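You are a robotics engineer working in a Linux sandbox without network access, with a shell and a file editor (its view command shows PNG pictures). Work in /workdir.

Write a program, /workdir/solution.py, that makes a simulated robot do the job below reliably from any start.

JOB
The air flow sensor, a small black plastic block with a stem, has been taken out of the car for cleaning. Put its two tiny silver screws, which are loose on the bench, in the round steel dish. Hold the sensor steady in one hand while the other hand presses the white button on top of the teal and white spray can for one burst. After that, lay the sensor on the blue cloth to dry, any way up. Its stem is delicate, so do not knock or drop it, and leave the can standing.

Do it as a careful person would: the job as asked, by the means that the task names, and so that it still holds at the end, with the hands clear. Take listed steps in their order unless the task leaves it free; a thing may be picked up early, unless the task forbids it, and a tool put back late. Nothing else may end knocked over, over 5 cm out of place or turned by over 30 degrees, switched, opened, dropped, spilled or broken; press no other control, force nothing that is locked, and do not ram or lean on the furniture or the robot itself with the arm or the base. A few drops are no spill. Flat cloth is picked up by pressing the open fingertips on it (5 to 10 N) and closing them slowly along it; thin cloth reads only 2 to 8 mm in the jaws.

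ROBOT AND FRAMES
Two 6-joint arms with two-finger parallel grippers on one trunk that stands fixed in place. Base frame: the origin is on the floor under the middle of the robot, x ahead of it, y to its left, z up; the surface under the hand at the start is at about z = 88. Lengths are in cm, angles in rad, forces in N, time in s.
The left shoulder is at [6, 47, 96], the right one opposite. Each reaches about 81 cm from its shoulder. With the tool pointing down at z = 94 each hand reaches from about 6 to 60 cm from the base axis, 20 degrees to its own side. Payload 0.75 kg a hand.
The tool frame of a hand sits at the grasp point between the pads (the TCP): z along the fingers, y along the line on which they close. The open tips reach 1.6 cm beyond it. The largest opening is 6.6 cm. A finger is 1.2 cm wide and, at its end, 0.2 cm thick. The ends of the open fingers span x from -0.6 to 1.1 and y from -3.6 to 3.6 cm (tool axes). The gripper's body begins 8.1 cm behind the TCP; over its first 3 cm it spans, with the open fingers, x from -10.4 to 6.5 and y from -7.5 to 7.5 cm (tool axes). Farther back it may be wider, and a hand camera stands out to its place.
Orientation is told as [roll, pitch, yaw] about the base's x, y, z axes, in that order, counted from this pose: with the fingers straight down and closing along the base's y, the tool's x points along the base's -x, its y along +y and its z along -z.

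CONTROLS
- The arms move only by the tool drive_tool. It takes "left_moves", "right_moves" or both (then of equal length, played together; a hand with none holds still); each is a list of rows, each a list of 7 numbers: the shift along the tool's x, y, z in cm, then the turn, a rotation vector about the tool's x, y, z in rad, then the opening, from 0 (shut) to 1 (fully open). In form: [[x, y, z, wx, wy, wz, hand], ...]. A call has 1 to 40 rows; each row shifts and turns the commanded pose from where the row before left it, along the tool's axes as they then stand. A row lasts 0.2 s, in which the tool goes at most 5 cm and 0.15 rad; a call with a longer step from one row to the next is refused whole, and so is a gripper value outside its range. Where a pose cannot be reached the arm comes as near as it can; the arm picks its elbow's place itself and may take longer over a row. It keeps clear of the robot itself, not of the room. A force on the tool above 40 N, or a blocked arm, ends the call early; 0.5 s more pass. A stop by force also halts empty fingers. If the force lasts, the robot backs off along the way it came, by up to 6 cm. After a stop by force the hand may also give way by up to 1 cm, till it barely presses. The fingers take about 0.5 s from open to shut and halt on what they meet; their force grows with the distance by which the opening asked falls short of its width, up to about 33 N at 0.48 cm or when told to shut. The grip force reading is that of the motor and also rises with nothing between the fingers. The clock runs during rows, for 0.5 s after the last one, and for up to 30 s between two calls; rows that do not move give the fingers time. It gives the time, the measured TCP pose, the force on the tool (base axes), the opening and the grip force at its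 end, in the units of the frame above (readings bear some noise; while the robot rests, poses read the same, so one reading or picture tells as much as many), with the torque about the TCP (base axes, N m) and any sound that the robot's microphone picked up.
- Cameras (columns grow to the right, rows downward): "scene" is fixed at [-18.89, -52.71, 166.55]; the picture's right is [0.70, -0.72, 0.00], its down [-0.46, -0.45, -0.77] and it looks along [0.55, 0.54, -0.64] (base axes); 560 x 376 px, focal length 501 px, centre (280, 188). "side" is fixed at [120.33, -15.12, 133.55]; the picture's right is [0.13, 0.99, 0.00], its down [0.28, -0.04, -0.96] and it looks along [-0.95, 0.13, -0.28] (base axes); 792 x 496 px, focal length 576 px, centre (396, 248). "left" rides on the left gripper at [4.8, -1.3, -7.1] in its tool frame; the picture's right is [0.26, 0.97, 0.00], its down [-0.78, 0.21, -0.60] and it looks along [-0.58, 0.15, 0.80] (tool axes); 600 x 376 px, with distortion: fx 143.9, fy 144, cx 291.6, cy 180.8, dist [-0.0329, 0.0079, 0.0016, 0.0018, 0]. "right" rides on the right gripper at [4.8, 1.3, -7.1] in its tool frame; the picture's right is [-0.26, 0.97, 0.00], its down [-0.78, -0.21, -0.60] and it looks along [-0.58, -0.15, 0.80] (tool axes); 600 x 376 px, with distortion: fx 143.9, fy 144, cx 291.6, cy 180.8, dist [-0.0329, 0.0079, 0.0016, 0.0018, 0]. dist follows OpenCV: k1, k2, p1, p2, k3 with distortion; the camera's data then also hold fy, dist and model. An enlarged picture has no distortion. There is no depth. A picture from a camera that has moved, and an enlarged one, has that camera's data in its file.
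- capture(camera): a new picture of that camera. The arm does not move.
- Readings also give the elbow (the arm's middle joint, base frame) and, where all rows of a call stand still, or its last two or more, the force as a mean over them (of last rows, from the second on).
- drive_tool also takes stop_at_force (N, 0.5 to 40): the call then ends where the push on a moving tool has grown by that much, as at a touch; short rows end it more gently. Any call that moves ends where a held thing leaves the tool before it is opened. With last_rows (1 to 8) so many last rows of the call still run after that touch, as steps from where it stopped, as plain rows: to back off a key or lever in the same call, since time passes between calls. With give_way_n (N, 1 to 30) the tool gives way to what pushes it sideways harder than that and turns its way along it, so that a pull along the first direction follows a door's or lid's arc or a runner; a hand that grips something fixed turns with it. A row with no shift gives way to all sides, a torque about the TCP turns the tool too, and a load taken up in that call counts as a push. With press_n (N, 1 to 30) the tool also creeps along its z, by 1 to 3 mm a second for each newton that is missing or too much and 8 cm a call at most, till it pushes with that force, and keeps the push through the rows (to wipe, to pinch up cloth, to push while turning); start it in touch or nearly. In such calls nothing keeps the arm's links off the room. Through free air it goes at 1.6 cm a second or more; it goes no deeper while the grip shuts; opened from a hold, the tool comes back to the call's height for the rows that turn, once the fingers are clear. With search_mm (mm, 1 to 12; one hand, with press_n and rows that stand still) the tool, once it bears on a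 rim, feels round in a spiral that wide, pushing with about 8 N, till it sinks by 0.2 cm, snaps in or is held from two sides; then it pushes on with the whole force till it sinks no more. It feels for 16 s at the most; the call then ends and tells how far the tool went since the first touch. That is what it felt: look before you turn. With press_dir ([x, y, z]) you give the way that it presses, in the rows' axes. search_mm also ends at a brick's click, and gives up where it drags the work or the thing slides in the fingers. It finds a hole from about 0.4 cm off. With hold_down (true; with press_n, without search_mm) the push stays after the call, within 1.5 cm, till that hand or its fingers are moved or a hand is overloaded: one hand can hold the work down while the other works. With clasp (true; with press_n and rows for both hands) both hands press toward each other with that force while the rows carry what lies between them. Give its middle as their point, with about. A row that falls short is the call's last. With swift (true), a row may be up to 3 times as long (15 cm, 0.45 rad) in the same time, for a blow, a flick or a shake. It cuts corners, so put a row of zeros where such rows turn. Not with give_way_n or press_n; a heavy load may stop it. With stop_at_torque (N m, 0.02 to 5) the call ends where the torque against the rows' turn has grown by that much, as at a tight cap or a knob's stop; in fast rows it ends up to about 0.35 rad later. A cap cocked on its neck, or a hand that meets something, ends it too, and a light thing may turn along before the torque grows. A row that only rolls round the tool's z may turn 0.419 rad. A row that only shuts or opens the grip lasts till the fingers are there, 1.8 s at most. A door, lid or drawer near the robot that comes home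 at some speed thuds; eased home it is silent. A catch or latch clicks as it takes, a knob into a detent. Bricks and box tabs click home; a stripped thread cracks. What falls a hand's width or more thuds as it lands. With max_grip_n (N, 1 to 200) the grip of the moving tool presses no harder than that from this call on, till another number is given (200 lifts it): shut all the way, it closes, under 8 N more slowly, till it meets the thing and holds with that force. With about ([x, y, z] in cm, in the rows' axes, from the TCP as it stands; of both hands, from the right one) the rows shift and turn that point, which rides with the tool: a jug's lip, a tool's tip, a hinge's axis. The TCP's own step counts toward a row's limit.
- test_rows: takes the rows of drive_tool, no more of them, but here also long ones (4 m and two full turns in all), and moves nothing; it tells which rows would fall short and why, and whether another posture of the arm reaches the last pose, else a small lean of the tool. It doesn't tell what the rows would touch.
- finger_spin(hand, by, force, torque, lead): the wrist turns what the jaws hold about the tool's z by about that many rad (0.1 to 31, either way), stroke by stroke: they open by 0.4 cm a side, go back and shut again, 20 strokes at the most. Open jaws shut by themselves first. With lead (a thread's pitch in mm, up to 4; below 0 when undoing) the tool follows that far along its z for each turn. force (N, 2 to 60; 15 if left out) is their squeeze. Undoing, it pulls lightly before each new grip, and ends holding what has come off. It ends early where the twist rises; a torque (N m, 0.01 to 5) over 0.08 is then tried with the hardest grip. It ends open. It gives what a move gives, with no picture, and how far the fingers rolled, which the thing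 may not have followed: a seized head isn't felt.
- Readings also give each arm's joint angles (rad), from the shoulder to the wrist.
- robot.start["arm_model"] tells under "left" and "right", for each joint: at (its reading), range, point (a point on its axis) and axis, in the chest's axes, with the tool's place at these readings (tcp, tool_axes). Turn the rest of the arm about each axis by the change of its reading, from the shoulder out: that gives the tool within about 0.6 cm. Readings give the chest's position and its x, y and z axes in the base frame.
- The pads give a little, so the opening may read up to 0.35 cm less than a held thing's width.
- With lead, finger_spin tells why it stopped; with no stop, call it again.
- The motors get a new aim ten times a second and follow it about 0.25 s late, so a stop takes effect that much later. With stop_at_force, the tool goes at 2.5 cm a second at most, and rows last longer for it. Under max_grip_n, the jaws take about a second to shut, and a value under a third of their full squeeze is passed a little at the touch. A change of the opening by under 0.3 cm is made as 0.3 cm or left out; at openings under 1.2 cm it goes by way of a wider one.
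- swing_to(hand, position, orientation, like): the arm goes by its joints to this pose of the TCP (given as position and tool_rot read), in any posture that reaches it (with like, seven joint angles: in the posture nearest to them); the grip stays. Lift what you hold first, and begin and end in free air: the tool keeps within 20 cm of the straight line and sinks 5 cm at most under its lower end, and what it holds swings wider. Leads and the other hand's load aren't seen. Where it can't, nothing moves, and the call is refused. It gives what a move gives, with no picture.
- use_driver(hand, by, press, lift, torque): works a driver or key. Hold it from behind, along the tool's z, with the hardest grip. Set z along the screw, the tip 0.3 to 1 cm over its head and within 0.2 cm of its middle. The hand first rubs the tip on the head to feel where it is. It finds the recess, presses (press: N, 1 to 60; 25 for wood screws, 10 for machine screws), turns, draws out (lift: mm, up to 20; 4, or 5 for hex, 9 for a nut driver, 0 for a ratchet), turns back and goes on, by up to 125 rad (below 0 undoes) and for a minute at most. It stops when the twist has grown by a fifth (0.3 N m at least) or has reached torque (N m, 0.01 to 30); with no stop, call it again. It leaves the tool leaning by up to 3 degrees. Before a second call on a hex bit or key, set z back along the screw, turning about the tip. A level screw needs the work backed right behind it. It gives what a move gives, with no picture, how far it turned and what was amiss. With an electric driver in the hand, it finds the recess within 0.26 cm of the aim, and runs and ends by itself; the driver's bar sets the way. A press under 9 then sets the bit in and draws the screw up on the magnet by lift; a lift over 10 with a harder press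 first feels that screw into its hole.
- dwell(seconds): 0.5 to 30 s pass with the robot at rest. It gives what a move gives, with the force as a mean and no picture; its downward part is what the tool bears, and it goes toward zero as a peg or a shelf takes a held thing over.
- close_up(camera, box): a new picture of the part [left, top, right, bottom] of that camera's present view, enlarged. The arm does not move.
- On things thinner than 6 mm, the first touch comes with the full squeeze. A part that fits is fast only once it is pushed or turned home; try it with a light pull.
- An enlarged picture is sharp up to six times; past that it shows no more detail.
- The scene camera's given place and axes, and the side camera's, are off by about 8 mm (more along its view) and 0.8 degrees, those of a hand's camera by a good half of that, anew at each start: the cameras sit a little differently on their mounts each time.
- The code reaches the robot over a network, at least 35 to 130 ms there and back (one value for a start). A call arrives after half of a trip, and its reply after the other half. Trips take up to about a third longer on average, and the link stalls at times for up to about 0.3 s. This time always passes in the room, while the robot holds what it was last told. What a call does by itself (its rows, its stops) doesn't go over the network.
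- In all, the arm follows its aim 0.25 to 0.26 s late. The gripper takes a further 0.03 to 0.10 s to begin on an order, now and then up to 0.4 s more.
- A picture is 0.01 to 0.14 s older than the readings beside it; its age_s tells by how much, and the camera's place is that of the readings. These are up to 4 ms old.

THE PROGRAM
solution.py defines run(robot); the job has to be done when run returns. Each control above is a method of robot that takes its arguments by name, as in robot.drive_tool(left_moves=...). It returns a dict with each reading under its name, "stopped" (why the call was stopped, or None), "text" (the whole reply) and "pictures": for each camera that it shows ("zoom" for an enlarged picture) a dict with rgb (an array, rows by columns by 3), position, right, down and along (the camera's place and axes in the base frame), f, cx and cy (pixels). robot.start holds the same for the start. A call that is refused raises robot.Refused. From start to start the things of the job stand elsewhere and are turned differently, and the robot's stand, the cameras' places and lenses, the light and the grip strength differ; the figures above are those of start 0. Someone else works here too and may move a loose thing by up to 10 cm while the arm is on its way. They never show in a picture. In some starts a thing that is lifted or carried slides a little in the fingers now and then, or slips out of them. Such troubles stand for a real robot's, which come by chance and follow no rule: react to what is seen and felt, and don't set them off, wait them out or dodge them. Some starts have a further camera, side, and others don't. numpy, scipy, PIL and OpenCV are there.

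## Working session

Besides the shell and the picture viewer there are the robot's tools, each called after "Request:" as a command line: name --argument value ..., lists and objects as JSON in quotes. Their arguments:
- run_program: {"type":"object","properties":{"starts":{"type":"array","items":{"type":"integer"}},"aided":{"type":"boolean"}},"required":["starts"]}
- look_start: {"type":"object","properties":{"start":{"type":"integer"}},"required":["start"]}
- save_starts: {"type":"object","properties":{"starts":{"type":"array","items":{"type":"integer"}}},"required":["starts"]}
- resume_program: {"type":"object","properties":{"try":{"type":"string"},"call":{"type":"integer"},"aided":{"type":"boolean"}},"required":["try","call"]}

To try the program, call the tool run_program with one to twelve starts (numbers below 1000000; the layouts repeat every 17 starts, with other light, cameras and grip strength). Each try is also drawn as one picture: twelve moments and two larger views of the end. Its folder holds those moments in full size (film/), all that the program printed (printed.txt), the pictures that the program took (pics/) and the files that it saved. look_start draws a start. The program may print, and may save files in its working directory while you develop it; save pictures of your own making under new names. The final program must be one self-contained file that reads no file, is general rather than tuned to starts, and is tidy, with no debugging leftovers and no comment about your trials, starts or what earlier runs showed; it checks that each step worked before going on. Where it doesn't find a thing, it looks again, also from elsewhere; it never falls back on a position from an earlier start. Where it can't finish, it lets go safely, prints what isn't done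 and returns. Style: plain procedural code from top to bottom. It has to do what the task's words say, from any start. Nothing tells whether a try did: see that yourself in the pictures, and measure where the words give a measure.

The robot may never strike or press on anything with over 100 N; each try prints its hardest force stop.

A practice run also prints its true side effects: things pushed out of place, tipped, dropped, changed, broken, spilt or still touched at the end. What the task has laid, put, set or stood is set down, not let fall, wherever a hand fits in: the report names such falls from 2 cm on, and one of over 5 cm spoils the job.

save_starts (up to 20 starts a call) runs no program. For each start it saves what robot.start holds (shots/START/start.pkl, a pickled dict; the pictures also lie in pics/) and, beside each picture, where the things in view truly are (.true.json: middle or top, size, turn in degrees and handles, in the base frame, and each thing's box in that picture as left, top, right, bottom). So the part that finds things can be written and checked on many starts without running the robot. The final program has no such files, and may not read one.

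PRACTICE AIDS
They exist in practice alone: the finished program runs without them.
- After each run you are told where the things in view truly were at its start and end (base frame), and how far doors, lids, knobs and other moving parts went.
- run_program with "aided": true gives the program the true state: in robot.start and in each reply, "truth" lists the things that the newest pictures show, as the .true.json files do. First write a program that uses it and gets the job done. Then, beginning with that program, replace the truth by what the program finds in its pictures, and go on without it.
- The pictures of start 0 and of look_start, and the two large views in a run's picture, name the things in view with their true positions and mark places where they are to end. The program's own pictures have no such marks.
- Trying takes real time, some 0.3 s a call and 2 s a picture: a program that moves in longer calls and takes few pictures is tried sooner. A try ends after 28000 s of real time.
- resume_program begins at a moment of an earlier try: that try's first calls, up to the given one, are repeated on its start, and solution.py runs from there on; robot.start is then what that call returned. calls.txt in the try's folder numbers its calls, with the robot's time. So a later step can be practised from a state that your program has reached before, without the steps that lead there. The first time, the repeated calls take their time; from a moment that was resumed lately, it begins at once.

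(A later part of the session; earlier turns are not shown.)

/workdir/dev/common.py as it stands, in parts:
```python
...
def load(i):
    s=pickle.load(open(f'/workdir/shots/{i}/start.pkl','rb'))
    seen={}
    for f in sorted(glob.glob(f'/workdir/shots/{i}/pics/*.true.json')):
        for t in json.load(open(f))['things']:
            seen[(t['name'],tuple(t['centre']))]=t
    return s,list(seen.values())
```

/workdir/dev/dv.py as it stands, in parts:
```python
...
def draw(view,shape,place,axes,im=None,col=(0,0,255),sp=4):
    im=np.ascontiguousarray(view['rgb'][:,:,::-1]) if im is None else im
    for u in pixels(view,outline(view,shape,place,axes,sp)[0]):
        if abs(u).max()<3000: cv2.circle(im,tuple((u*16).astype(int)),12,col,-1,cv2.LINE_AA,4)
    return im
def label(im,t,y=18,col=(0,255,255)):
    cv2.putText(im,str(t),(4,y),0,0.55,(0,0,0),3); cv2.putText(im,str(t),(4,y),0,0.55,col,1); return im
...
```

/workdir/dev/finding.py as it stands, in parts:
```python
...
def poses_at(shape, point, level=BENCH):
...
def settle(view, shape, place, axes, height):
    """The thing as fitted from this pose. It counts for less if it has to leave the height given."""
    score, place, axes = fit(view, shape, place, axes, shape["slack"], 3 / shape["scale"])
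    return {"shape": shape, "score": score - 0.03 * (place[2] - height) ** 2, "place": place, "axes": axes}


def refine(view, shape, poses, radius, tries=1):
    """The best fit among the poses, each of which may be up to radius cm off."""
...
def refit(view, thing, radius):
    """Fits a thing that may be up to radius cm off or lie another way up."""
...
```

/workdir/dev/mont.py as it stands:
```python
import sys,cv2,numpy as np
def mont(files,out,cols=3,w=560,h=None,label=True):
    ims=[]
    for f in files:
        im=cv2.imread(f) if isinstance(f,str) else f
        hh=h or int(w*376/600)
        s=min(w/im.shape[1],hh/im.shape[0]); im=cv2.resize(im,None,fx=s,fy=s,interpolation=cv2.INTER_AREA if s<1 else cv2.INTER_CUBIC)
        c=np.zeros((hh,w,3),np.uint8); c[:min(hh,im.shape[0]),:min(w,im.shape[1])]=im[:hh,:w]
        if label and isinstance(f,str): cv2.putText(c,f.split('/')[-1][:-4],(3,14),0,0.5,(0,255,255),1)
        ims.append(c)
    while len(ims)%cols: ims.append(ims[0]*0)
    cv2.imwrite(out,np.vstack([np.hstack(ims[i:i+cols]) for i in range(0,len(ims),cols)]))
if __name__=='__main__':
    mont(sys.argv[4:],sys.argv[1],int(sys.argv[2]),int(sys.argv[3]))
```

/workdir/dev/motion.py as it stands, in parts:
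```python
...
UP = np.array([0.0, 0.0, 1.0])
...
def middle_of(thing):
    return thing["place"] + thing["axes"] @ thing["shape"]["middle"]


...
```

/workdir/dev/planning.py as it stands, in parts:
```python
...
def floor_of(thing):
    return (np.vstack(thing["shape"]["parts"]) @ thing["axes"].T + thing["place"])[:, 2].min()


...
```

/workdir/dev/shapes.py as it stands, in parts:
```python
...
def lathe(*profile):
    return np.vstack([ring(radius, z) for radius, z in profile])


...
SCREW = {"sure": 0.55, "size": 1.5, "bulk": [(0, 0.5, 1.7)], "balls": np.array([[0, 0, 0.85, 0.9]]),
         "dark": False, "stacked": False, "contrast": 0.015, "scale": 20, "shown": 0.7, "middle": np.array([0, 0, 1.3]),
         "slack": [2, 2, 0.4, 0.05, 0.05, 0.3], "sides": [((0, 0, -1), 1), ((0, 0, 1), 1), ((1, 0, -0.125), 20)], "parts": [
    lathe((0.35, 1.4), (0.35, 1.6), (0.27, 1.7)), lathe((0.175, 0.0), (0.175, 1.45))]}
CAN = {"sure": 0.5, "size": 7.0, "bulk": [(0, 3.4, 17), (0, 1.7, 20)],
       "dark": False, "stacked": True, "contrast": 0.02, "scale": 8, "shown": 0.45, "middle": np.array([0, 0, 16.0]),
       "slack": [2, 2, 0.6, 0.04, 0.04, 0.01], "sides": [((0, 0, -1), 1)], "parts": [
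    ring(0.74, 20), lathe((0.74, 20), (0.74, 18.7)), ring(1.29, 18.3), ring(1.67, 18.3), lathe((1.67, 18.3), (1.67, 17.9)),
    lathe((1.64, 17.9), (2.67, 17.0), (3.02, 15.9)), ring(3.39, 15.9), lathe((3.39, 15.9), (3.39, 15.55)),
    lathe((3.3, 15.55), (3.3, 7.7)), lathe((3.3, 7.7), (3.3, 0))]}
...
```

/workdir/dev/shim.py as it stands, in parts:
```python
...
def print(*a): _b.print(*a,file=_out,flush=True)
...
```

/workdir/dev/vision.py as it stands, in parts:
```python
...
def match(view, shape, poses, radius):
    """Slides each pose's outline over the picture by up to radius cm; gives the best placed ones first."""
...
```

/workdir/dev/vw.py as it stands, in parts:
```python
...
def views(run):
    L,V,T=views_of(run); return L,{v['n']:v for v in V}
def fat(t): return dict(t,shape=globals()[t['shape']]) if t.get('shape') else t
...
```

```bash
cd /workdir/dev; cat finding.py shim.py rep.py calls.py vw.py
```

```text
def resting(shape, down):
    """The turn and the lift that rest a shape on the side that faces down."""
    down = np.array(down) / np.linalg.norm(down)
    axes = turn_y(-np.arccos(-down[2])).T @ turn_z(-np.arctan2(down[1], down[0]))
    return axes, -(np.vstack(shape["parts"]) @ axes.T)[:, 2].min()


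def poses_at(shape, point, level=BENCH):
    poses = []
    for down, turns in shape["sides"]:
        side, lift = resting(shape, down)
        for yaw in np.arange(turns) * 2 * np.pi / turns:
            axes = turn_z(yaw) @ side
            poses.append((np.r_[(point - axes @ shape["middle"])[:2], level + lift], axes))
    return poses


def at_depths(view, shape, place, axes):
    """The pose, and the same nearer to the camera and farther from it where that changes the thing's looks."""
    sight = place + axes @ shape["middle"] - view["place"]
    steps = 0 if shape is SCREW or np.linalg.norm(sight) > 50 else 5
    return [(place + 0.04 * step * sight, axes) for step in sorted(range(-steps, steps + 1), key=abs)]


def settle(view, shape, place, axes, height):
    """The thing as fitted from this pose. It counts for less if it has to leave the height given."""
    score, place, axes = fit(view, shape, place, axes, shape["slack"], 3 / shape["scale"])
    return {"shape": shape, "score": score - 0.03 * (place[2] - height) ** 2, "place": place, "axes": axes}


def refine(view, shape, poses, radius, tries=1):
    """The best fit among the poses, each of which may be up to radius cm off."""
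    results = []
    for _, rough, axes in match(view, shape, poses, radius)[:tries]:
        start = match(view, shape, at_depths(view, shape, rough, axes), min(radius, 1.5))[0][1]
        results.append(settle(view, shape, start, axes, rough[2]))
    return max(results, key=score_of)


def refit(view, thing, radius):
    """Fits a thing that may be up to radius cm off or lie another way up."""
    shape, pose = thing["shape"], (thing["place"], thing["axes"])
    found = max(settle(view, shape, *pose, pose[0][2]), refine(view, shape, [pose], radius), key=score_of)
    if found["score"] > 0.75 and shape is not SCREW:
        return found
    poses = poses_at(shape, middle_of(thing), floor_of(thing))
    if len(poses) == 1:
        poses = [(thing["place"] + offset, np.eye(3)) for offset in ring(0.7 * radius, 0, count=8)]
        radius *= 0.6
    return max(found, refine(view, shape, poses, radius, 8), key=score_of)


def colours(view):
    """The picture's red, green and blue, with the cast taken out that the grey bench shows."""
    rgb = cv2.GaussianBlur(view["rgb"].astype(np.float32), (0, 0), 1.0) + 1
    uv = pixels(view, bench_points(2))
    u, v = uv[sample(view["free"], uv) > 0.9].astype(int).T
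    cast = np.median(rgb[v, u], 0) if len(u) > 300 else np.ones(3)
    return np.moveaxis(rgb * np.clip(cast.mean() / cast, 0.8, 1.25), 2, 0)


def blobs(view, mask, height, smallest, largest):
    """The places of the mask's patches that are within reach and of a length, in cm, between the two given."""
    _, _, boxes, centres = cv2.connectedComponentsWithStats(mask.astype(np.uint8) & view["free"])
    places = on_level(view, centres[1:], BENCH + height)
    return [place for place, box in zip(places, boxes[1:])
            if in_reach(place) and smallest < box[2:4].max() / pixels_per_cm(view, place) < largest]


def cans_in(view):
    r, g, b = colours(view)
    teal = cv2.morphologyEx(((g > 1.6 * r) & (b > 0.8 * g) & (b < 1.3 * g)).astype(np.uint8), cv2.MORPH_CLOSE, np.ones((5, 5)))
    found = [refine(view, CAN, poses_at(CAN, place), 6.0) for place in blobs(view, teal, 11.5, 3, 24)]
    return [refine(view, CAN, poses_at(CAN, can["place"]), 2.0) for can in found]


def dishes_in(view):
    points = bench_points(7)
    points = points[sample(view["free"], pixels(view, points + DISH_RIM * UP)) > 0.9]
    if len(points) == 0:
        return []
    rough = match(view, DISH, [(point, np.eye(3)) for point in points], 5.0)[:5]
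    return [refine(view, DISH, [pose[1:]], 2.0) for pose in rough if in_reach(pose[1])]


def is_blue(view):
    r, g, b = colours(view)
    return ((b > 1.4 * r) & (b > 1.1 * g) & (g > 1.12 * r) & (b > 100)).astype(np.uint8)


def cloths_in(view):
    grid = np.stack([*np.meshgrid(np.arange(15, 85, 0.5), np.arange(-65, 65, 0.5)), np.full((260, 140), BENCH)], -1)
    plan = (sample(is_blue(view) & view["free"], pixels(view, grid)) > 0.5).astype(np.uint8)
    plan = cv2.morphologyEx(plan, cv2.MORPH_OPEN, np.ones((5, 5)))
    found = []
    for contour in cv2.findContours(plan, cv2.RETR_EXTERNAL, cv2.CHAIN_APPROX_SIMPLE)[0]:
        corners = cv2.convexHull(grid[contour[:, 0, 1], contour[:, 0, 0], :2].astype(np.float32))
        centre, sides, _ = cv2.minAreaRect(corners)
        if max(sides) < 27:
            found.append({"score": cv2.contourArea(corners) / 400, "place": np.r_[centre, BENCH], "corners": corners})
    return found


def sensors_in(view):
    light = view["rgb"].max(2)
    size = np.clip(int(9 * pixels_per_cm(view, on_level(view, view["size"] / 2, BENCH))), 15, 300)
    ground = cv2.morphologyEx(cv2.medianBlur(light, 5), cv2.MORPH_CLOSE, np.ones((size, size)))
    dark = cv2.morphologyEx((light < 0.6 * ground).astype(np.uint8), cv2.MORPH_OPEN, np.ones((3, 3)))
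    return [refine(view, SENSOR, poses_at(SENSOR, place), 3.5, 8) for place in blobs(view, dark, 3.0, 3.5, 12)]


def specks(view, scale):
    """How far each pixel stands out, darker or lighter, from every straight line of 3 cm through it."""
    grey, half = log_grey(view, 0.07 * scale), int(1.5 * scale)
    closed, opened = [], []
    for way in ring(half, 0, count=64)[:32, :2].round().astype(int):
        line = cv2.line(np.zeros((2 * half + 1,) * 2, np.uint8), half - way, half + way, 1)
        line |= line[::-1, ::-1]
        closed.append(cv2.morphologyEx(grey, cv2.MORPH_CLOSE, line))
        opened.append(cv2.morphologyEx(grey, cv2.MORPH_OPEN, line))
    return np.maximum(np.min(closed, 0) - grey, grey - np.max(opened, 0)) * view["free"]


def screws_in(view):
    """Grey specks on plain ground, scored by a screw's outline. Seen from straight above, they count for less."""
    scale = pixels_per_cm(view, on_level(view, view["size"] / 2, BENCH))
    view = shrunk(view, 16 / scale)
    scale = np.clip(scale, 8, 16)
    rgb = cv2.blur(view["rgb"], (5, 5)).astype(np.float32)
    grey = (rgb.max(2) < 1.3 * rgb.min(2) + 5) | (is_blue(view) > 0)
    busy = cv2.blur(np.abs(log_grey(view, 0.07 * scale) - log_grey(view, 0.25 * scale)), (5, 5)) > 0.03
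    plain = grey & ~busy & (rgb.mean(2) > 60)
    marked = cv2.dilate((cv2.blur(specks(view, scale), (3, 3)) > 0.11).astype(np.uint8), np.ones((int(0.5 * scale),) * 2))
    found = []
    for place in blobs(view, marked, 1.0, 0.9, 4.0):
        around = pixels(view, place + lathe((1.5, 0), (2.0, 0)) @ view["axes"].T)
        around = around[sample(view["free"], around) > 0.9]
        if len(around) < 36 or in_dish(place) or not sample(grey, pixels(view, place[None]))[0] > 0.5:
            continue
        if sample(plain, around).mean() > 0.35 and sample(marked, around).mean() < 0.12:
            screw, sight = refine(view, SCREW, poses_at(SCREW, place), 1.3, 3), view["place"] - place
            screw["score"] *= np.clip(np.hypot(*sight[:2]) / sight[2] / 0.7, 0.6, 1) * (0.6 + 0.4 * sample(plain, around).mean())
            found.append(screw)
    return found


def screws_near(view, places, radius):
    """The best screw within radius cm of each place and at its height."""
    return [refine(view, SCREW, poses_at(SCREW, place, place[2]), radius, 4) for place in places]


def distinct(screws, least):
    """The screws that score over the least, the best first; of two at one spot, only the better."""
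    kept, centres = [], []
    for screw in sorted(screws, key=score_of, reverse=True):
        centre = screw["place"] + screw["axes"] @ [0, 0, 0.85]
        if screw["score"] > least and all(apart(centre, other) > 0.55 for other in centres):
            kept.append(screw)
            centres.append(centre)
    return kept


def apart(a, b):
    return np.linalg.norm((a - b)[:2])


def in_dish(place):
    return "dish" in things and apart(place, things["dish"]["place"]) < DISH_RADIUS


def score_of(thing):
    return thing["score"]

import pickle as _pickle, time as _time, traceback as _tb
class _Spy:
    def __init__(s,r): s.r=r; s.start=r.start; s.Refused=r.Refused; s.log=[]; s.n=0; s.fits=[]; s.t=0; s.truth=r.start.get('truth',[])
    def __getattr__(s,k):
        f=getattr(s.r,k)
        def g(**a):
            r=f(**a); s.n+=1; s.t=r.get('time_s',s.t)
            if 'truth' in r: s.truth=r['truth']
            e={x:y for x,y in r.items() if x!='pictures'}; e['call']=(k,a); e['n']=s.n; e['tag']=TAG[0]
            e['stack']=[x.name for x in _tb.extract_stack() if x.filename==_tb.extract_stack()[-1].filename][2:-1]
            e['pictures']={c:dict(p) for c,p in r.get('pictures',{}).items()}
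            e['arms']={h:{k:(_slim(v) if k=='held' else v) for k,v in d.items()} for h,d in arms.items()}; e['things']={n:_slim(t) for n,t in things.items()}
            hd=[l for l in r.get('text','').split('\n') if 'heard' in l]
            if hd or r.get('stopped'): print(f'  [{s.n}] t={s.t}',hd,r.get('stopped'),'>'.join(e['stack']))
            s.log.append(e); return r
        return g
TAG=['']; _spy=[None]
def _kind(sh): return next((n for n in ('SENSOR','SCREW','CAN','DISH') if globals()[n]['parts'] is sh['parts']),None)
def _slim(t): return t and {k:(_kind(v) if k=='shape' else v) for k,v in t.items()}
def LOG(what,cam,t):
    s=_spy[0]; t=_slim(t); s.fits.append((s.n,what,cam,t))
    nm={'SENSOR':'air flow sensor','SCREW':'cross-head screw','CAN':'sensor cleaner can','DISH':'steel parts dish',None:'shop cloth'}[t.get('shape')]
    c=t['place']+(t['axes']@{'SENSOR':[0,.26,3.05],'SCREW':[0,0,.85]}.get(t['shape'],[0,0,0]) if 'axes' in t else 0)
    tr=[np.array(x['centre']) for x in s.truth if x['name']==nm]; err=min((c-x for x in tr),key=lambda d:np.hypot(*d[:2]),default=None)
    print(f"[{s.n}] {what} {cam} {t.get('shape','')} {t['score']:.2f} at {t['place']}",'up',t['axes'][2] if 'axes' in t else '','err',None if err is None else err[:2])
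_run=run
_out=open('dbg.txt','w')
import builtins as _b
def print(*a): _b.print(*a,file=_out,flush=True)
def run(robot):
    np.set_printoptions(precision=2,suppress=True,linewidth=200)
    spy=_spy[0]=_Spy(robot); t0=_time.process_time()
    try: _run(spy)
    except Exception as e: print(_tb.format_exc()); _b.print('EXC',repr(e))
    finally:
        print('END calls',spy.n,'time',spy.t,'cpu',round(_time.process_time()-t0))
        _pickle.dump({'start':robot.start,'log':spy.log,'fits':spy.fits},open('log.pkl','wb'))
# python3 rep.py NNN : a short account of each run of that batch
import sys,glob,re,pickle,numpy as np
for d in sorted(glob.glob(f'/workdir/runs/{sys.argv[1]}_start*'),key=lambda d:int(d.split('start')[1])):
    T=open(d+'/dbg.txt').read().split('\n'); out=[]; low={}
    for l in T:
        m=re.match(r'\[(\d+)\] (fit|held|guess|found \w+) (\w*) (\w*) ([\d.-]+) at',l)
        if m:
            if m[2]=='guess': out.append('g'+m[1])
            continue
        if l.startswith('press'): lastp=l; continue
        if 'click' in l and 'heard' in l: out.append('CLICK'+re.match(r'\s*(\[\d+\])',l)[1]); continue
        if l.startswith('mount'): out.append('m'+l.split()[2]); continue
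        if l.startswith('blue'): out.append('b%s/%.2f'%(l.split()[1],float(l.split()[2]))); continue
        if l.startswith('nozzle'): out.append(l[:l.index(']')+1]); continue
        if l.startswith('Setback'):
            n=[re.match(r'\s*\[(\d+)\]',x) for x in T[:T.index(l)+1] if re.match(r'\s*\[(\d+)\]',x)]; T[T.index(l)]=''
            l=f"\n   !!{n[-1][1] if n else ''} {l[9:]}"
        if l: out.append(l)
    P=[l for l in T if l.startswith('press')]
    print(d.split('/')[-1],' | '.join(out),'|',P[-1] if P else '')
# python3 calls.py run lo hi : the calls with readings and truth
import sys,pickle,numpy as np
np.set_printoptions(precision=2,suppress=True,linewidth=220)
L=pickle.load(open(f'/workdir/runs/{sys.argv[1]}/log.pkl','rb'))
name=sys.argv[4] if len(sys.argv)>4 else None
for e in L['log']:
    if int(sys.argv[2])<=e['n']<=int(sys.argv[3]):
        k,a=e['call']; h=a.get('camera') or next((x[:-6] for x in a if x.endswith('_moves')),'')
        tr=[np.array(t['centre']) for t in e.get('truth',[]) if name and name in t['name'] and 'driver' not in t['name']]
        s=f"{e['n']} t={e.get('time_s')} {'>'.join(e['stack'][-4:-1])} {h}"
        if h in('left','right') and k=='drive_tool': s+=f" rows {len(a[h+'_moves'])} p {np.array(e[h+'_position'])} w {e[h+'_gripper_width']} g {e[h+'_grasp_force']} F {e[h+'_wrist_force']}"
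        print(s,*tr)
# python3 vw.py run cols width n1 n2 ... : pictures with their fits
for f in 'motion shapes vision looking finding planning dv'.split(): exec(open('/workdir/dev/'+f+'.py').read())
def views(run):
    L,V,T=views_of(run); return L,{v['n']:v for v in V}
def fat(t): return dict(t,shape=globals()[t['shape']]) if t.get('shape') else t
def pic(L,V,n,run=''):
    v=V[n]; im=np.ascontiguousarray(v['rgb'][:,:,::-1]); txt=f"{run} {n} {v['cam']}"
    for m,what,cam,t in L['fits']:
        if m==n and t.get('shape') and what in('fit','held'): draw(v,fat(t)['shape'],t['place'],t['axes'],im,sp=6); txt+=f" {t['shape']} {t['score']:.2f}"
    return label(im,txt)
if __name__=='__main__':
    ims=[]
    for a in sys.argv[3:]:
        if '_start' in a: run=a; L,V=views(run); continue
        if a.isdigit(): ns=[int(a)]
        elif '-' in a: lo,hi=map(int,a.split('-')); ns=[n for n in V if lo<=n<=hi]
        else: ns=[e['n'] for e in L['log'] if e['n'] in V and (e['tag']==a or a in e['stack'])]
        ims+=[pic(L,V,n,run[9:]) for n in ns]
    mont(ims,'/workdir/dev/m.png',int(sys.argv[1]),int(sys.argv[2]))
```

```bash
cd /workdir/dev; python3 rep.py 015; sed -n 1,60p ../runs/015_start3/dbg.txt; python3 vw.py 3 560 015_start3 66-81
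```

```text
015_start0 m0.77 | m0.7 | g25 | in dish 1 | g72 | g74 | in dish 2 | nozzle [-1.   -0.09  0.  ] | CLICK[153] | b55/1.00 | b43/0.95 | touch [ 0.23  0.16 -0.02] | b54/0.98 | The job is done. | END calls 184 time 298.2 cpu 95 | press [-0.09  0.09 -1.2 ] 3.8 True
015_start1 m0.71 | m0.75 | g18 | in dish 1 | g55 | in dish 2 | nozzle [-0.99 -0.11  0.  ] | CLICK[141] | b52/1.00 | b41/0.99 | touch [ 0.17  0.05 -0.05] | b50/1.00 | The job is done. | END calls 171 time 276.2 cpu 73 | press [ 0.13  0.17 -1.16] 3.84 True
015_start2 m0.66 | m0.81 | m0.69 | g34 | in dish 1 | g80 | in dish 2 | nozzle [-1.   -0.07  0.  ] | CLICK[154] | b33/0.98 | b39/0.96 | touch [-0.01  0.28 -0.19] | b57/1.00 | The job is done. | END calls 186 time 311.5 cpu 106 | press [-0.06  0.25 -1.32] 4.68 True
015_start3 m0.86 | m0.74 | g25 | in dish 1 | g71 | 
   !!80 the screw is not where it was seen. | g97 | 
   !!110 the way to the screw has to be planned anew. | g127 | 
   !!136 the screw is not where it was seen. | g153 | 
   !!162 the screw is not where it was seen. | g178 | 
   !!187 the screw is not where it was seen. | g203 | 
   !!212 the screw is not where it was seen. | g229 | 
   !!238 the screw is not where it was seen. | g255 | 
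   !!263 the screw is not where it was seen. | g280 | 
   !!289 the screw is not where it was seen. | g306 | 
   !!315 the screw is not where it was seen. | g332 | 
   !!341 the screw is not where it was seen. | 
   !!360 only 1 of the screws could be found and taken. | Not done: putting the screws in the dish, spraying the sensor, laying the sensor on the cloth. | END calls 360 time 783.1 cpu 501 | 
015_start4 m0.73 | m0.78 | g28 | in dish 1 | g75 | in dish 2 | nozzle [-1.   -0.06  0.  ] | CLICK[168] | b28/0.96 | b38/0.92 | touch [ 0.27  0.14 -0.22] | b57/1.00 | The job is done. | END calls 201 time 319.2 cpu 101 | press [-0.1   0.04 -1.22] 4.78 True
015_start5 m0.71 | m0.84 | g25 | in dish 1 | 
   !!59 the dish is out of reach. | 
   !!59 the dish is out of reach. | 
   !!80 only 1 of the screws could be found and taken. | Not done: putting the screws in the dish, spraying the sensor, laying the sensor on the cloth. | END calls 80 time 109.8 cpu 67 | 
mount left 0.86 [-0.43  0.87 -0.09]
mount right 0.74 [ 0.55  0.14 -0.47]
[4] fit scene CAN 0.67 at [36.65 -8.27 87.37] up [0.01 0.01 1.  ] err [-0.35 -0.27]
[4] found can scene CAN 0.67 at [36.65 -8.27 87.37] up [0.01 0.01 1.  ] err [-0.35 -0.27]
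[6] fit scene DISH 0.65 at [52.21 15.18 88.01] up [-0.    0.01  1.  ] err [-0.89 -0.72]
[7] fit scene DISH 0.66 at [52.17 15.14 88.07] up [0.   0.01 1.  ] err [-0.93 -0.76]
[8] fit scene DISH 0.65 at [52.2  15.17 88.02] up [-0.    0.01  1.  ] err [-0.9  -0.73]
[10] fit side DISH 0.79 at [52.71 15.69 87.94] up [0.01 0.01 1.  ] err [-0.39 -0.21]
[11] fit side DISH 0.80 at [52.71 15.68 87.94] up [0.01 0.01 1.  ] err [-0.39 -0.22]
[12] fit side DISH 0.80 at [52.68 15.65 87.85] up [0.01 0.   1.  ] err [-0.42 -0.25]
[12] found dish side DISH 0.80 at [52.68 15.65 87.85] up [0.01 0.   1.  ] err [-0.42 -0.25]
[13] found cloth scene  0.90 at [ 52.11 -11.7   88.  ] up  err [-0.89 -0.7 ]
[15] fit right CAN 0.71 at [37.42 -7.21 88.29] up [0.02 0.01 1.  ] err [0.42 0.79]
[25] guess  SCREW 0.69 at [29.74  8.3  88.  ] up [0. 0. 1.] err [-0.96 -0.8 ]
[28] fit left SCREW 0.76 at [30.29  8.26 88.04] up [-0.03 -0.02  1.  ] err [-0.38 -0.82]
[29] fit left SCREW 0.69 at [ 32.41 -12.8   88.03] up [-0. -0.  1.] err [ 1.01 -4.  ]
[32] fit left SCREW 0.86 at [30.13  8.44 88.23] up [-0.06 -0.03  1.  ] err [-0.52 -0.64]
[34] fit left SCREW 0.87 at [30.29  8.76 88.43] up [-0.07 -0.04  1.  ] err [-0.35 -0.31]
[36] fit left SCREW 0.88 at [30.53  9.   88.57] up [-0.07 -0.04  1.  ] err [-0.1  -0.07]
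[39] fit left SCREW 0.90 at [30.51  8.98 88.61] up [-0.07 -0.04  1.  ] err [-0.13 -0.08]
[44] fit left DISH 0.73 at [52.51 15.08 88.59] up [-0.03 -0.07  1.  ] err [-0.59 -0.82]
[46] fit left DISH 0.79 at [52.45 15.17 88.49] up [-0.05 -0.07  1.  ] err [-0.65 -0.73]
[48] fit left DISH 0.75 at [52.63 15.52 88.46] up [-0.05 -0.06  1.  ] err [-0.47 -0.38]
[53] fit left DISH 0.81 at [52.47 15.16 88.57] up [-0.05 -0.07  1.  ] err [-0.63 -0.74]
[55] fit left SCREW 0.64 at [52.33 15.18 89.93] up [-0.99 -0.    0.13] err [-0.45 -0.7 ]
[56] fit left SCREW 0.39 at [52.76  9.83 90.24] up [-0.99 -0.    0.13] err [-1.68 -5.95]
in dish 1
[71] guess  SCREW 0.66 at [30.89 -9.07 88.18] up [-0.99 -0.    0.12] err [-0.98 -0.97]
[73] fit left CAN 0.36 at [36.56 -7.67 88.17] up [-0.02 -0.04  1.  ] err [-0.44  0.33]
[75] fit left SCREW 0.85 at [31.08 -8.99 88.05] up [-0.03 -0.02  1.  ] err [-0.29 -0.17]
[76] fit left SCREW 0.84 at [31.08 -8.98 88.04] up [-0.03 -0.03  1.  ] err [-0.29 -0.16]
[77] fit left SCREW 0.38 at [ 43.68 -21.02  88.15] up [-0.99 -0.    0.12] err [ 12.28 -11.38]
[80] fit left SCREW 0.47 at [32.49 -9.19 88.17] up [-0.99 -0.    0.13] err [0.51 0.21]
Setback: the screw is not where it was seen.
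[97] guess  SCREW 0.64 at [30.89 -9.06 88.17] up [-0.99 -0.    0.12] err [-0.98 -0.97]
[99] fit left CAN 0.35 at [36.58 -7.69 88.17] up [-0.03 -0.04  1.  ] err [-0.42  0.31]
[101] fit left SCREW 0.87 at [31.15 -9.02 88.02] up [-0.03 -0.03  1.  ] err [-0.23 -0.2 ]
[102] fit left SCREW 0.82 at [31.04 -8.93 88.27] up [-0.99 -0.    0.12] err [ 0.25 -0.72]
[103] fit left SCREW 0.43 at [ 43.72 -21.09  88.15] up [-0.99 -0.    0.12] err [ 12.31 -11.44]
[106] fit left SCREW 0.60 at [30.95 -7.93 88.03] up [-0.04 -0.04  1.  ] err [-0.42  0.9 ]
[107] fit left CAN 0.31 at [36.94 -7.05 87.7 ] up [-0.01 -0.03  1.  ] err [-0.06  0.95]
[109] fit left SCREW 0.65 at [31.3  -7.99 88.02] up [-0.03 -0.03  1.  ] err [-0.08  0.84]
[110] fit left CAN 0.26 at [36.99 -6.84 88.03] up [ 0.01 -0.02  1.  ] err [-0.01  1.16]
Setback: the way to the screw has to be planned anew.
[127] guess  SCREW 0.63 at [30.88 -9.07 88.18] up [-0.99 -0.    0.12] err [-0.97 -0.98]
[129] fit left CAN 0.28 at [36.74 -7.48 88.2 ] up [-0.01 -0.03  1.  ] err [-0.26  0.52]
[131] fit left SCREW 0.85 at [31.14 -9.02 88.03] up [-0.03 -0.03  1.  ] err [-0.24 -0.2 ]
[132] fit left SCREW 0.82 at [31.14 -9.02 88.02] up [-0.03 -0.03  1.  ] err [-0.24 -0.2 ]
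[133] fit left SCREW 0.39 at [ 43.71 -21.    88.16] up [-0.99 -0.    0.12] err [ 12.31 -11.36]
[136] fit left SCREW 0.49 at [32.53 -9.22 88.17] up [-0.99 -0.    0.13] err [0.56 0.21]
Setback: the screw is not where it was seen.
[153] guess  SCREW 0.65 at [30.89 -9.07 88.17] up [-0.99 -0.    0.12] err [-0.97 -0.97]
[155] fit left CAN 0.34 at [36.63 -7.65 88.2 ] up [-0.02 -0.04  1.  ] err [-0.37  0.35]
[157] fit left SCREW 0.84 at [31.14 -9.03 88.03] up [-0.03 -0.03  1.  ] err [-0.24 -0.21]
[158] fit left SCREW 0.85 at [31.12 -9.02 88.05] up [-0.03 -0.02  1.  ] err [-0.25 -0.2 ]
[159] fit left SCREW 0.39 at [ 44.29 -20.19  88.19] up [-0.99  0.    0.12] err [ 12.43 -10.68]
[162] fit left SCREW 0.47 at [29.92 -8.17 88.2 ] up [-0.99  0.    0.12] err [-0.63  0.63]
Setback: the screw is not where it was seen.
[178] guess  SCREW 0.66 at [30.89 -9.07 88.17] up [-0.99 -0.    0.12] err [-0.97 -0.97]
[180] fit left CAN 0.33 at [36.57 -7.63 88.2 ] up [-0.02 -0.04  1.  ] err [-0.43  0.37]
```

View /workdir/dev/m.png

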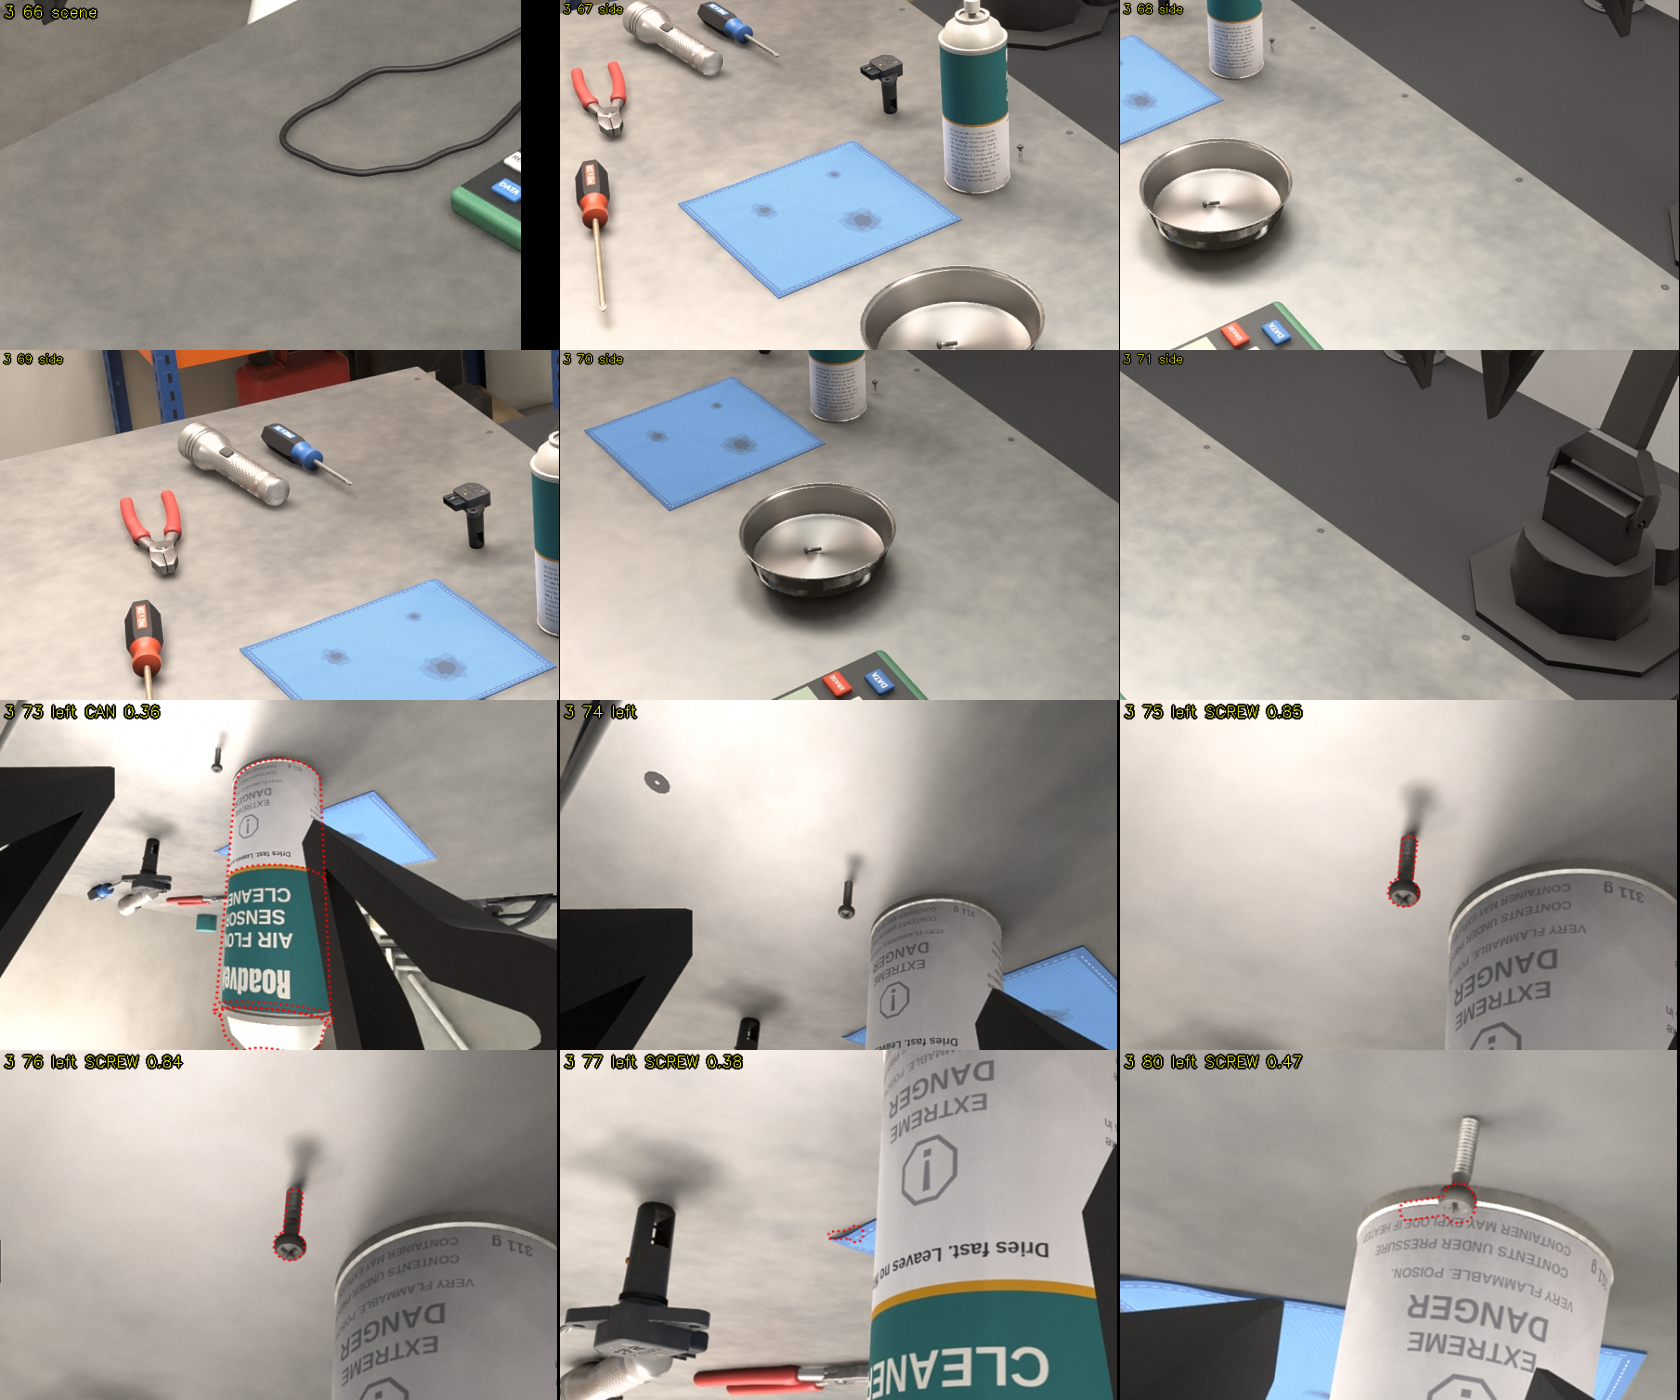

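```bash
cd /workdir/dev; cat dv.py; cat > t27.py <<'E'
exec(open('/workdir/dev/vw.py').read().split("if __name__")[0])
np.set_printoptions(precision=2,suppress=True,linewidth=200)
L,V=views('015_start3')
for n in (80,106,109,136,162):
    e=L['log'][n-1]; t=fat(e['things']['screw']); v=V[n]
    print(n,t['place'],t['axes'][2], e['left_position'], e['left_tool_rot'])
    print([ (round(s,2),p) for s,p,a in match(v,SCREW,[(t['place'],t['axes'])],1.5)])
    f=refine(v,SCREW,[(t['place'],t['axes'])],1.5); print(f['score'],f['place'])
    for s,p,a in match(v,SCREW,poses_at(SCREW,middle_of(t),floor_of(t)),1.5)[:8]:
        f=settle(v,SCREW,p,a,p[2]); print('   ',round(s,2),round(f['score'],2),f['place'],f['axes'][2])
E
python3 t27.py; grep -v '^press' ../runs/015_start5/dbg.txt | sed -n 14,40p
```

```text
import os,pickle,glob,json,sys,time
D=os.path.dirname(os.path.abspath(__file__)) if '__file__' in dir() else '.'
from mont import mont
def draw(view,shape,place,axes,im=None,col=(0,0,255),sp=4):
    im=np.ascontiguousarray(view['rgb'][:,:,::-1]) if im is None else im
    for u in pixels(view,outline(view,shape,place,axes,sp)[0]):
        if abs(u).max()<3000: cv2.circle(im,tuple((u*16).astype(int)),12,col,-1,cv2.LINE_AA,4)
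    return im
def label(im,t,y=18,col=(0,255,255)):
    cv2.putText(im,str(t),(4,y),0,0.55,(0,0,0),3); cv2.putText(im,str(t),(4,y),0,0.55,col,1); return im
def logof(run): return pickle.load(open(f'/workdir/runs/{run}/log.pkl','rb'))
np.set_printoptions(precision=2,suppress=True,linewidth=200)
def views_of(run,tags=None):
    L=logof(run)
    class R: start=L['start']
    wake_arms(R); wake_cameras(R); T={}
    for e in [L['start']]+L['log']:
        for t in e.get('truth',[]): T.setdefault(t['name'],{})[tuple(t['centre'])]=t
    out=[]
    for e in L['log']:
        if 'zoom' in e['pictures'] and (tags is None or e['tag'] in tags):
            v=as_view(e['pictures']['zoom']); h=e['call'][1]['camera']; arms.update(e['arms'])
            if h in HANDS: v['place']=v['place']+arms[h]['axes']@arms[h]['mount']; hide_fingers(v,h)
            v.update(cam=h,n=e['n'],tag=e['tag'],arms=e['arms'],things=e['things'],truth=e.get('truth',[])); out.append(v)
    return L,out,{k:list(v.values()) for k,v in T.items()}
SURVEY=sorted(os.path.basename(p) for p in glob.glob('/workdir/runs/009_*'))
[30] fit left SCREW 0.69 at [ 39.8  -13.46  88.2 ] up [-0.99  0.    0.12] err [ 0.32 -2.79]
[33] fit left SCREW 0.74 at [ 39.53 -13.45  88.  ] up [0.01 0.01 1.  ] err [-0.39 -2.07]
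[34] fit left CAN 0.39 at [ 41.73 -20.66  88.15] up [ 0.04 -0.01  1.  ] err [-0.27 -2.66]
[36] fit left SCREW 0.73 at [ 39.61 -13.51  87.87] up [0.02 0.02 1.  ] err [-0.3  -2.13]
[37] fit left CAN 0.27 at [ 41.5  -20.19  88.3 ] up [ 0.05 -0.01  1.  ] err [-0.5  -2.19]
[40] fit left SCREW 0.66 at [ 39.54 -13.42  87.76] up [0.02 0.02 1.  ] err [-0.38 -2.04]
[45] fit left DISH 0.73 at [62.2  -2.57 88.2 ] up [ 0.04 -0.01  1.  ] err [ 0.9  -1.97]
[47] fit left DISH 0.76 at [62.15 -2.46 87.97] up [ 0.04 -0.01  1.  ] err [ 0.85 -1.86]
[49] fit left DISH 0.75 at [61.9  -2.41 87.93] up [ 0.04 -0.01  1.  ] err [ 0.6  -1.81]
[56] fit left DISH 0.79 at [62.1  -2.47 88.02] up [ 0.05 -0.01  1.  ] err [ 0.8  -1.87]
[58] fit left SCREW 0.81 at [60.32 -0.49 89.43] up [-0.99  0.    0.11] err [ 0.78 -1.84]
[59] fit left SCREW 0.35 at [57.37  1.51 89.54] up [-0.99 -0.    0.12] err [-1.11  1.44]
in dish 1
Setback: the dish is out of reach.
Setback: the dish is out of reach.
[60] fit left DISH 0.79 at [62.1  -2.41 88.05] up [ 0.05 -0.01  1.  ] err [ 0.8  -1.81]
[62] fit left SCREW 0.72 at [60.27 -0.44 89.49] up [-0.99  0.    0.12] err [ 0.72 -1.78]
[63] fit left SCREW 0.39 at [56.95 -5.92 89.48] up [-0.99  0.    0.12] err [-1.25 -7.19]
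[64] fit left SCREW 0.39 at [58.56 -7.38 89.37] up [-0.99 -0.    0.13] err [-0.89 -7.54]
[66] fit left DISH 0.67 at [62.75 -3.28 87.78] up [ 0.05 -0.03  1.  ] err [ 1.45 -2.68]
[68] fit left SCREW 0.83 at [60.76 -0.9  89.41] up [-0.99  0.    0.11] err [ 1.23 -2.26]
[70] fit scene DISH 0.85 at [59.88 -1.94 88.04] up [-0.02 -0.02  1.  ] err [-1.42 -1.34]
[72] fit scene SCREW 0.83 at [58.12 -0.02 89.59] up [-0.99 -0.    0.13] err [-1.42 -1.37]
[73] fit scene SCREW 0.83 at [58.08  0.01 89.64] up [-0.99  0.    0.12] err [-1.43 -1.37]
[74] fit scene SCREW 0.44 at [57.34  4.15 89.54] up [-0.99 -0.    0.12] err [-2.32  3.  ]
[75] fit side DISH 0.72 at [61.19  0.34 87.89] up [0. 0. 1.] err [-0.11  0.94]
[77] fit side SCREW 0.87 at [59.24  2.39 89.4 ] up [-0.99 -0.    0.14] err [-0.23  0.97]Traceback (most recent call last):
  File "/workdir/dev/t27.py", line 6, in <module>
    print(n,t['place'],t['axes'][2], e['left_position'], e['left_tool_rot'])
                                     ~^^^^^^^^^^^^^^^^^
KeyError: 'left_position'
```

```bash
cd /workdir/dev; sed -i "s/, e\['left_position'\], e\['left_tool_rot'\])/, e['arms']['left']['place'], e['arms']['left']['axes'][:,2])/" t27.py; python3 t27.py
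```

```text
80 [31.08 -8.99 88.05] [-0.03 -0.02  1.  ] [25.58 -8.2  94.93] [ 0.71 -0.07 -0.7 ]
[(0.76, array([29.34, -8.12, 88.05]))]
0.42953013656356825 [29.89 -8.15 87.79]
    0.75 0.37 [32.03 -9.29 88.16] [-0.99 -0.    0.12]
    0.73 0.4 [29.81 -8.14 87.85] [ 0.01 -0.    1.  ]
    0.72 0.36 [31.31 -6.65 88.18] [-0.99 -0.    0.13]
    0.71 0.14 [29.46 -8.14 88.14] [-0.99  0.    0.12]
    0.71 0.43 [31.27 -6.62 88.19] [-0.99  0.    0.12]
    0.7 0.47 [32.49 -9.19 88.17] [-0.99 -0.    0.13]
    0.7 0.23 [31.86 -9.48 88.2 ] [-0.99 -0.    0.12]
    0.69 0.34 [31.92 -6.99 88.2 ] [-0.99 -0.    0.13]
106 [31.15 -9.02 88.02] [-0.03 -0.03  1.  ] [26.84 -5.6  94.94] [ 0.58 -0.41 -0.7 ]
[(0.79, array([30.87, -7.88, 88.02]))]
0.5981969875303051 [30.95 -7.93 88.03]
    0.78 0.6 [30.97 -7.93 88.02] [-0.02 -0.03  1.  ]
    0.75 0.44 [31.34 -8.12 88.23] [-0.99 -0.    0.13]
    0.68 0.31 [32.94 -7.29 88.19] [-0.99 -0.    0.13]
    0.66 0.08 [30.76 -7.76 89.7 ] [ 0.01 -0.01 -1.  ]
    0.65 0.26 [34.15 -9.59 88.21] [-0.99 -0.    0.12]
    0.64 0.25 [34.12 -9.54 88.21] [-0.99  0.    0.12]
    0.63 0.28 [33.02 -7.37 88.18] [-0.99 -0.    0.13]
    0.63 0.3 [33.63 -7.71 88.15] [-0.99 -0.    0.12]
109 [30.95 -7.93 88.03] [-0.04 -0.04  1.  ] [28.73 -5.98 92.9 ] [ 0.59 -0.41 -0.7 ]
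[(0.82, array([31.16, -7.87, 88.03]))]
0.6396633185601293 [31.25 -7.98 88.04]
    0.83 0.65 [31.29 -7.98 88.03] [-0.03 -0.03  1.  ]
    0.75 0.4 [32.27 -8.55 88.16] [-0.99  0.    0.12]
    0.68 0.26 [33.35 -7.65 88.2 ] [-0.99 -0.    0.13]
    0.68 0.2 [31.43 -8.02 89.61] [ 0.   -0.01 -1.  ]
    0.63 0.23 [33.71 -7.12 88.22] [-0.99  0.    0.14]
    0.62 0.34 [34.59 -9.24 88.18] [-0.99 -0.    0.12]
    0.62 0.33 [33.68 -7.3  88.2 ] [-0.99  0.    0.12]
    0.62 0.24 [35.09 -7.82 88.19] [-0.99 -0.    0.13]
136 [31.14 -9.02 88.03] [-0.03 -0.03  1.  ] [25.69 -8.4  94.8 ] [ 0.71 -0.07 -0.7 ]
[(0.76, array([29.4 , -8.16, 88.03]))]
0.37002308744215673 [29.49 -8.16 88.12]
    0.74 0.34 [32.04 -9.31 88.17] [-0.99  0.    0.12]
    0.73 0.41 [29.85 -8.16 87.85] [ 0. -0.  1.]
    0.71 0.41 [31.3  -6.63 88.19] [-0.99  0.    0.12]
    0.71 0.36 [31.91 -9.45 88.2 ] [-0.99 -0.    0.12]
    0.7 0.4 [31.39 -6.65 88.16] [-0.99 -0.    0.13]
    0.7 0.1 [29.59 -8.16 88.07] [-0.99  0.    0.12]
    0.68 0.3 [30.89 -6.61 88.2 ] [-0.99  0.    0.12]
    0.67 0.48 [32.54 -9.22 88.17] [-0.99  0.    0.13]
162 [31.12 -9.02 88.05] [-0.03 -0.02  1.  ] [25.54 -8.42 94.83] [ 0.71 -0.07 -0.7 ]
[(0.77, array([29.3 , -8.17, 88.05]))]
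0.35418578499516457 [29.45 -8.18 88.12]
    0.73 0.39 [29.84 -8.17 87.83] [ 0.01 -0.01  1.  ]
    0.73 0.39 [31.94 -9.32 88.19] [-0.99  0.    0.12]
    0.72 0.42 [31.25 -6.63 88.19] [-0.99  0.    0.12]
    0.71 0.16 [29.46 -8.18 88.14] [-0.99  0.    0.12]
    0.7 0.29 [31.78 -9.52 88.2 ] [-0.99  0.    0.13]
    0.7 0.35 [31.3  -6.68 88.19] [-0.99 -0.    0.13]
    0.69 0.49 [32.43 -9.23 88.2 ] [-0.99 -0.    0.13]
    0.67 0.4 [31.15 -6.62 88.21] [-0.99  0.    0.11]
```

```bash
cd /workdir; python3 - <<'E'
import json,glob,numpy as np
for s in range(17):
    T={}
    for f in glob.glob(f'shots/{s}/pics/*.true.json'):
        d=json.load(open(f)); d=d if isinstance(d,list) else d.get('things',d)
        for t in d: T.setdefault(t['name'],set()).add(tuple(np.round(t['centre'][:2],0).astype(int).tolist()))
    print(s,*[f"{k.split()[-1]} {sorted(T[k])}" for k in ('cross-head screw','steel parts dish','sensor cleaner can','air flow sensor','shop cloth') if k in T])
E
```

```text
0 screw [(26, -6), (38, 1)] dish [(52, 13)] can [(37, -13)] sensor [(32, -30)] cloth [(53, -16)]
1 screw [(24, 12), (33, 2)] dish [(52, 11)] can [(37, -13)] sensor [(29, -32)] cloth [(53, -16)]
2 screw [(32, -4), (38, 9)] dish [(65, 11)] can [(37, -13)] sensor [(52, -33)] cloth [(53, -16)]
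3 screw [(31, -9), (31, 9)] dish [(53, 16)] can [(37, -8)] sensor [(38, -26)] cloth [(53, -11)]
4 screw [(36, 16)] dish [(61, 9)] can [(37, -13)] sensor [(32, -28)] cloth [(53, -16)]
5 screw [(31, -4), (40, -11)] dish [(61, -1)] can [(42, -18)] sensor [(43, -35)] cloth [(58, -21)]
6 screw [(32, 1), (36, -8)] dish [(54, 9)] can [(42, -13)] sensor [(47, -38)] cloth [(58, -16)]
7 screw [(30, 0), (35, -3)] dish [(52, 8)] can [(37, -13)] sensor [(34, -38)] cloth [(53, -16)]
8 screw [(37, 14), (50, -4)] dish [(67, 13)] can [(37, -13)] sensor [(55, -38)] cloth [(53, -16)]
9 screw [(33, -1), (37, -8)] dish [(53, 5)] can [(37, -18)] sensor [(40, -45)] cloth [(53, -21)]
10 screw [(38, 38), (43, 28)] dish [(57, 41)] can [(37, 17)] sensor [(29, -8)] cloth [(53, 14)]
11 screw [(41, -3), (43, -4)] dish [(63, 10)] can [(37, -18)] sensor [(59, -38)] cloth [(53, -21)]
12 screw [(28, 14), (33, 20)] dish [(53, 15)] can [(37, -13)] sensor [(42, -31)] cloth [(53, -16)]
13 screw [(46, 8), (50, 13)] dish [(62, 5)] can [(42, -18)] sensor [(48, -41)] cloth [(58, -21)]
14 screw [(33, -6), (47, -2)] dish [(60, 6)] can [(37, -13)] sensor [(34, -36)] cloth [(53, -16)]
15 screw [(40, 4), (40, 20)] dish [(55, 19)] can [(37, -8)] sensor [(49, -43)] cloth [(53, -11)]
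16 screw [(40, 2)] dish [(53, 17)] can [(37, -8)] sensor [(36, -28)] cloth [(53, -11)]
```

```bash
cd /workdir/dev; cat > t28.py <<'E'
exec(open('/workdir/dev/vw.py').read().split("if __name__")[0])
FOOT={**CAN,"middle":5*UP,"size":7.0,"shown":0.35,"parts":[lathe((3.3,15.55),(3.3,7.7)),lathe((3.3,7.7),(3.3,0))]}
ims=[]
for run in sorted(os.path.basename(p) for p in glob.glob('/workdir/runs/01[2-5]_*')):
    L,V=views(run); k=0
    for e in L['log']:
        if 'mind_can' in e['stack'] and e['n'] in V and k<4:
            k+=1
            v=V[e['n']]; can=fat(e['things']['can']); old=[t for m,w,c,t in L['fits'] if m==e['n']][0]
            f=refit(v,{**can,'shape':FOOT},3.0)
            tr=[t for t in e['truth'] if 'can' in t['name']]; tr=np.array(tr[0]['centre'][:2]) if tr else 0
            print(run,e['n'],v['cam'],round(old['score'],2),old['place'][:2]-tr,'|',round(f['score'],2),f['place'][:2]-tr,f['place'][2].round(2))
            ims.append(label(draw(v,FOOT,f['place'],f['axes']),f"{run} {e['n']} {f['score']:.2f}"))
mont(ims[:24],'m.png',4,440)
E
python3 t28.py
```

```text
013_start0 72 left 0.03 [ 1.13 -1.62] | 0.11 [-1.39  1.  ] 87.63
013_start0 110 right 0.18 [-0.36  0.27] | 0.42 [-0.33  1.52] 87.56
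013_start8 86 left 0.13 [ -2.19 -10.78] | 0.42 [-0.42 -3.09] 86.0
013_start8 89 left 0.05 [ 1.21 -1.92] | 0.32 [-0.61 -3.18] 86.72Traceback (most recent call last):
  File "/workdir/dev/t28.py", line 5, in <module>
    L,V=views(run); k=0
        ~~~~~^^^^^
  File "<string>", line 4, in views
  File "<string>", line 14, in views_of
  File "<string>", line 11, in logof
FileNotFoundError: [Errno 2] No such file or directory: '/workdir/runs/014_start0/log.pkl'
```

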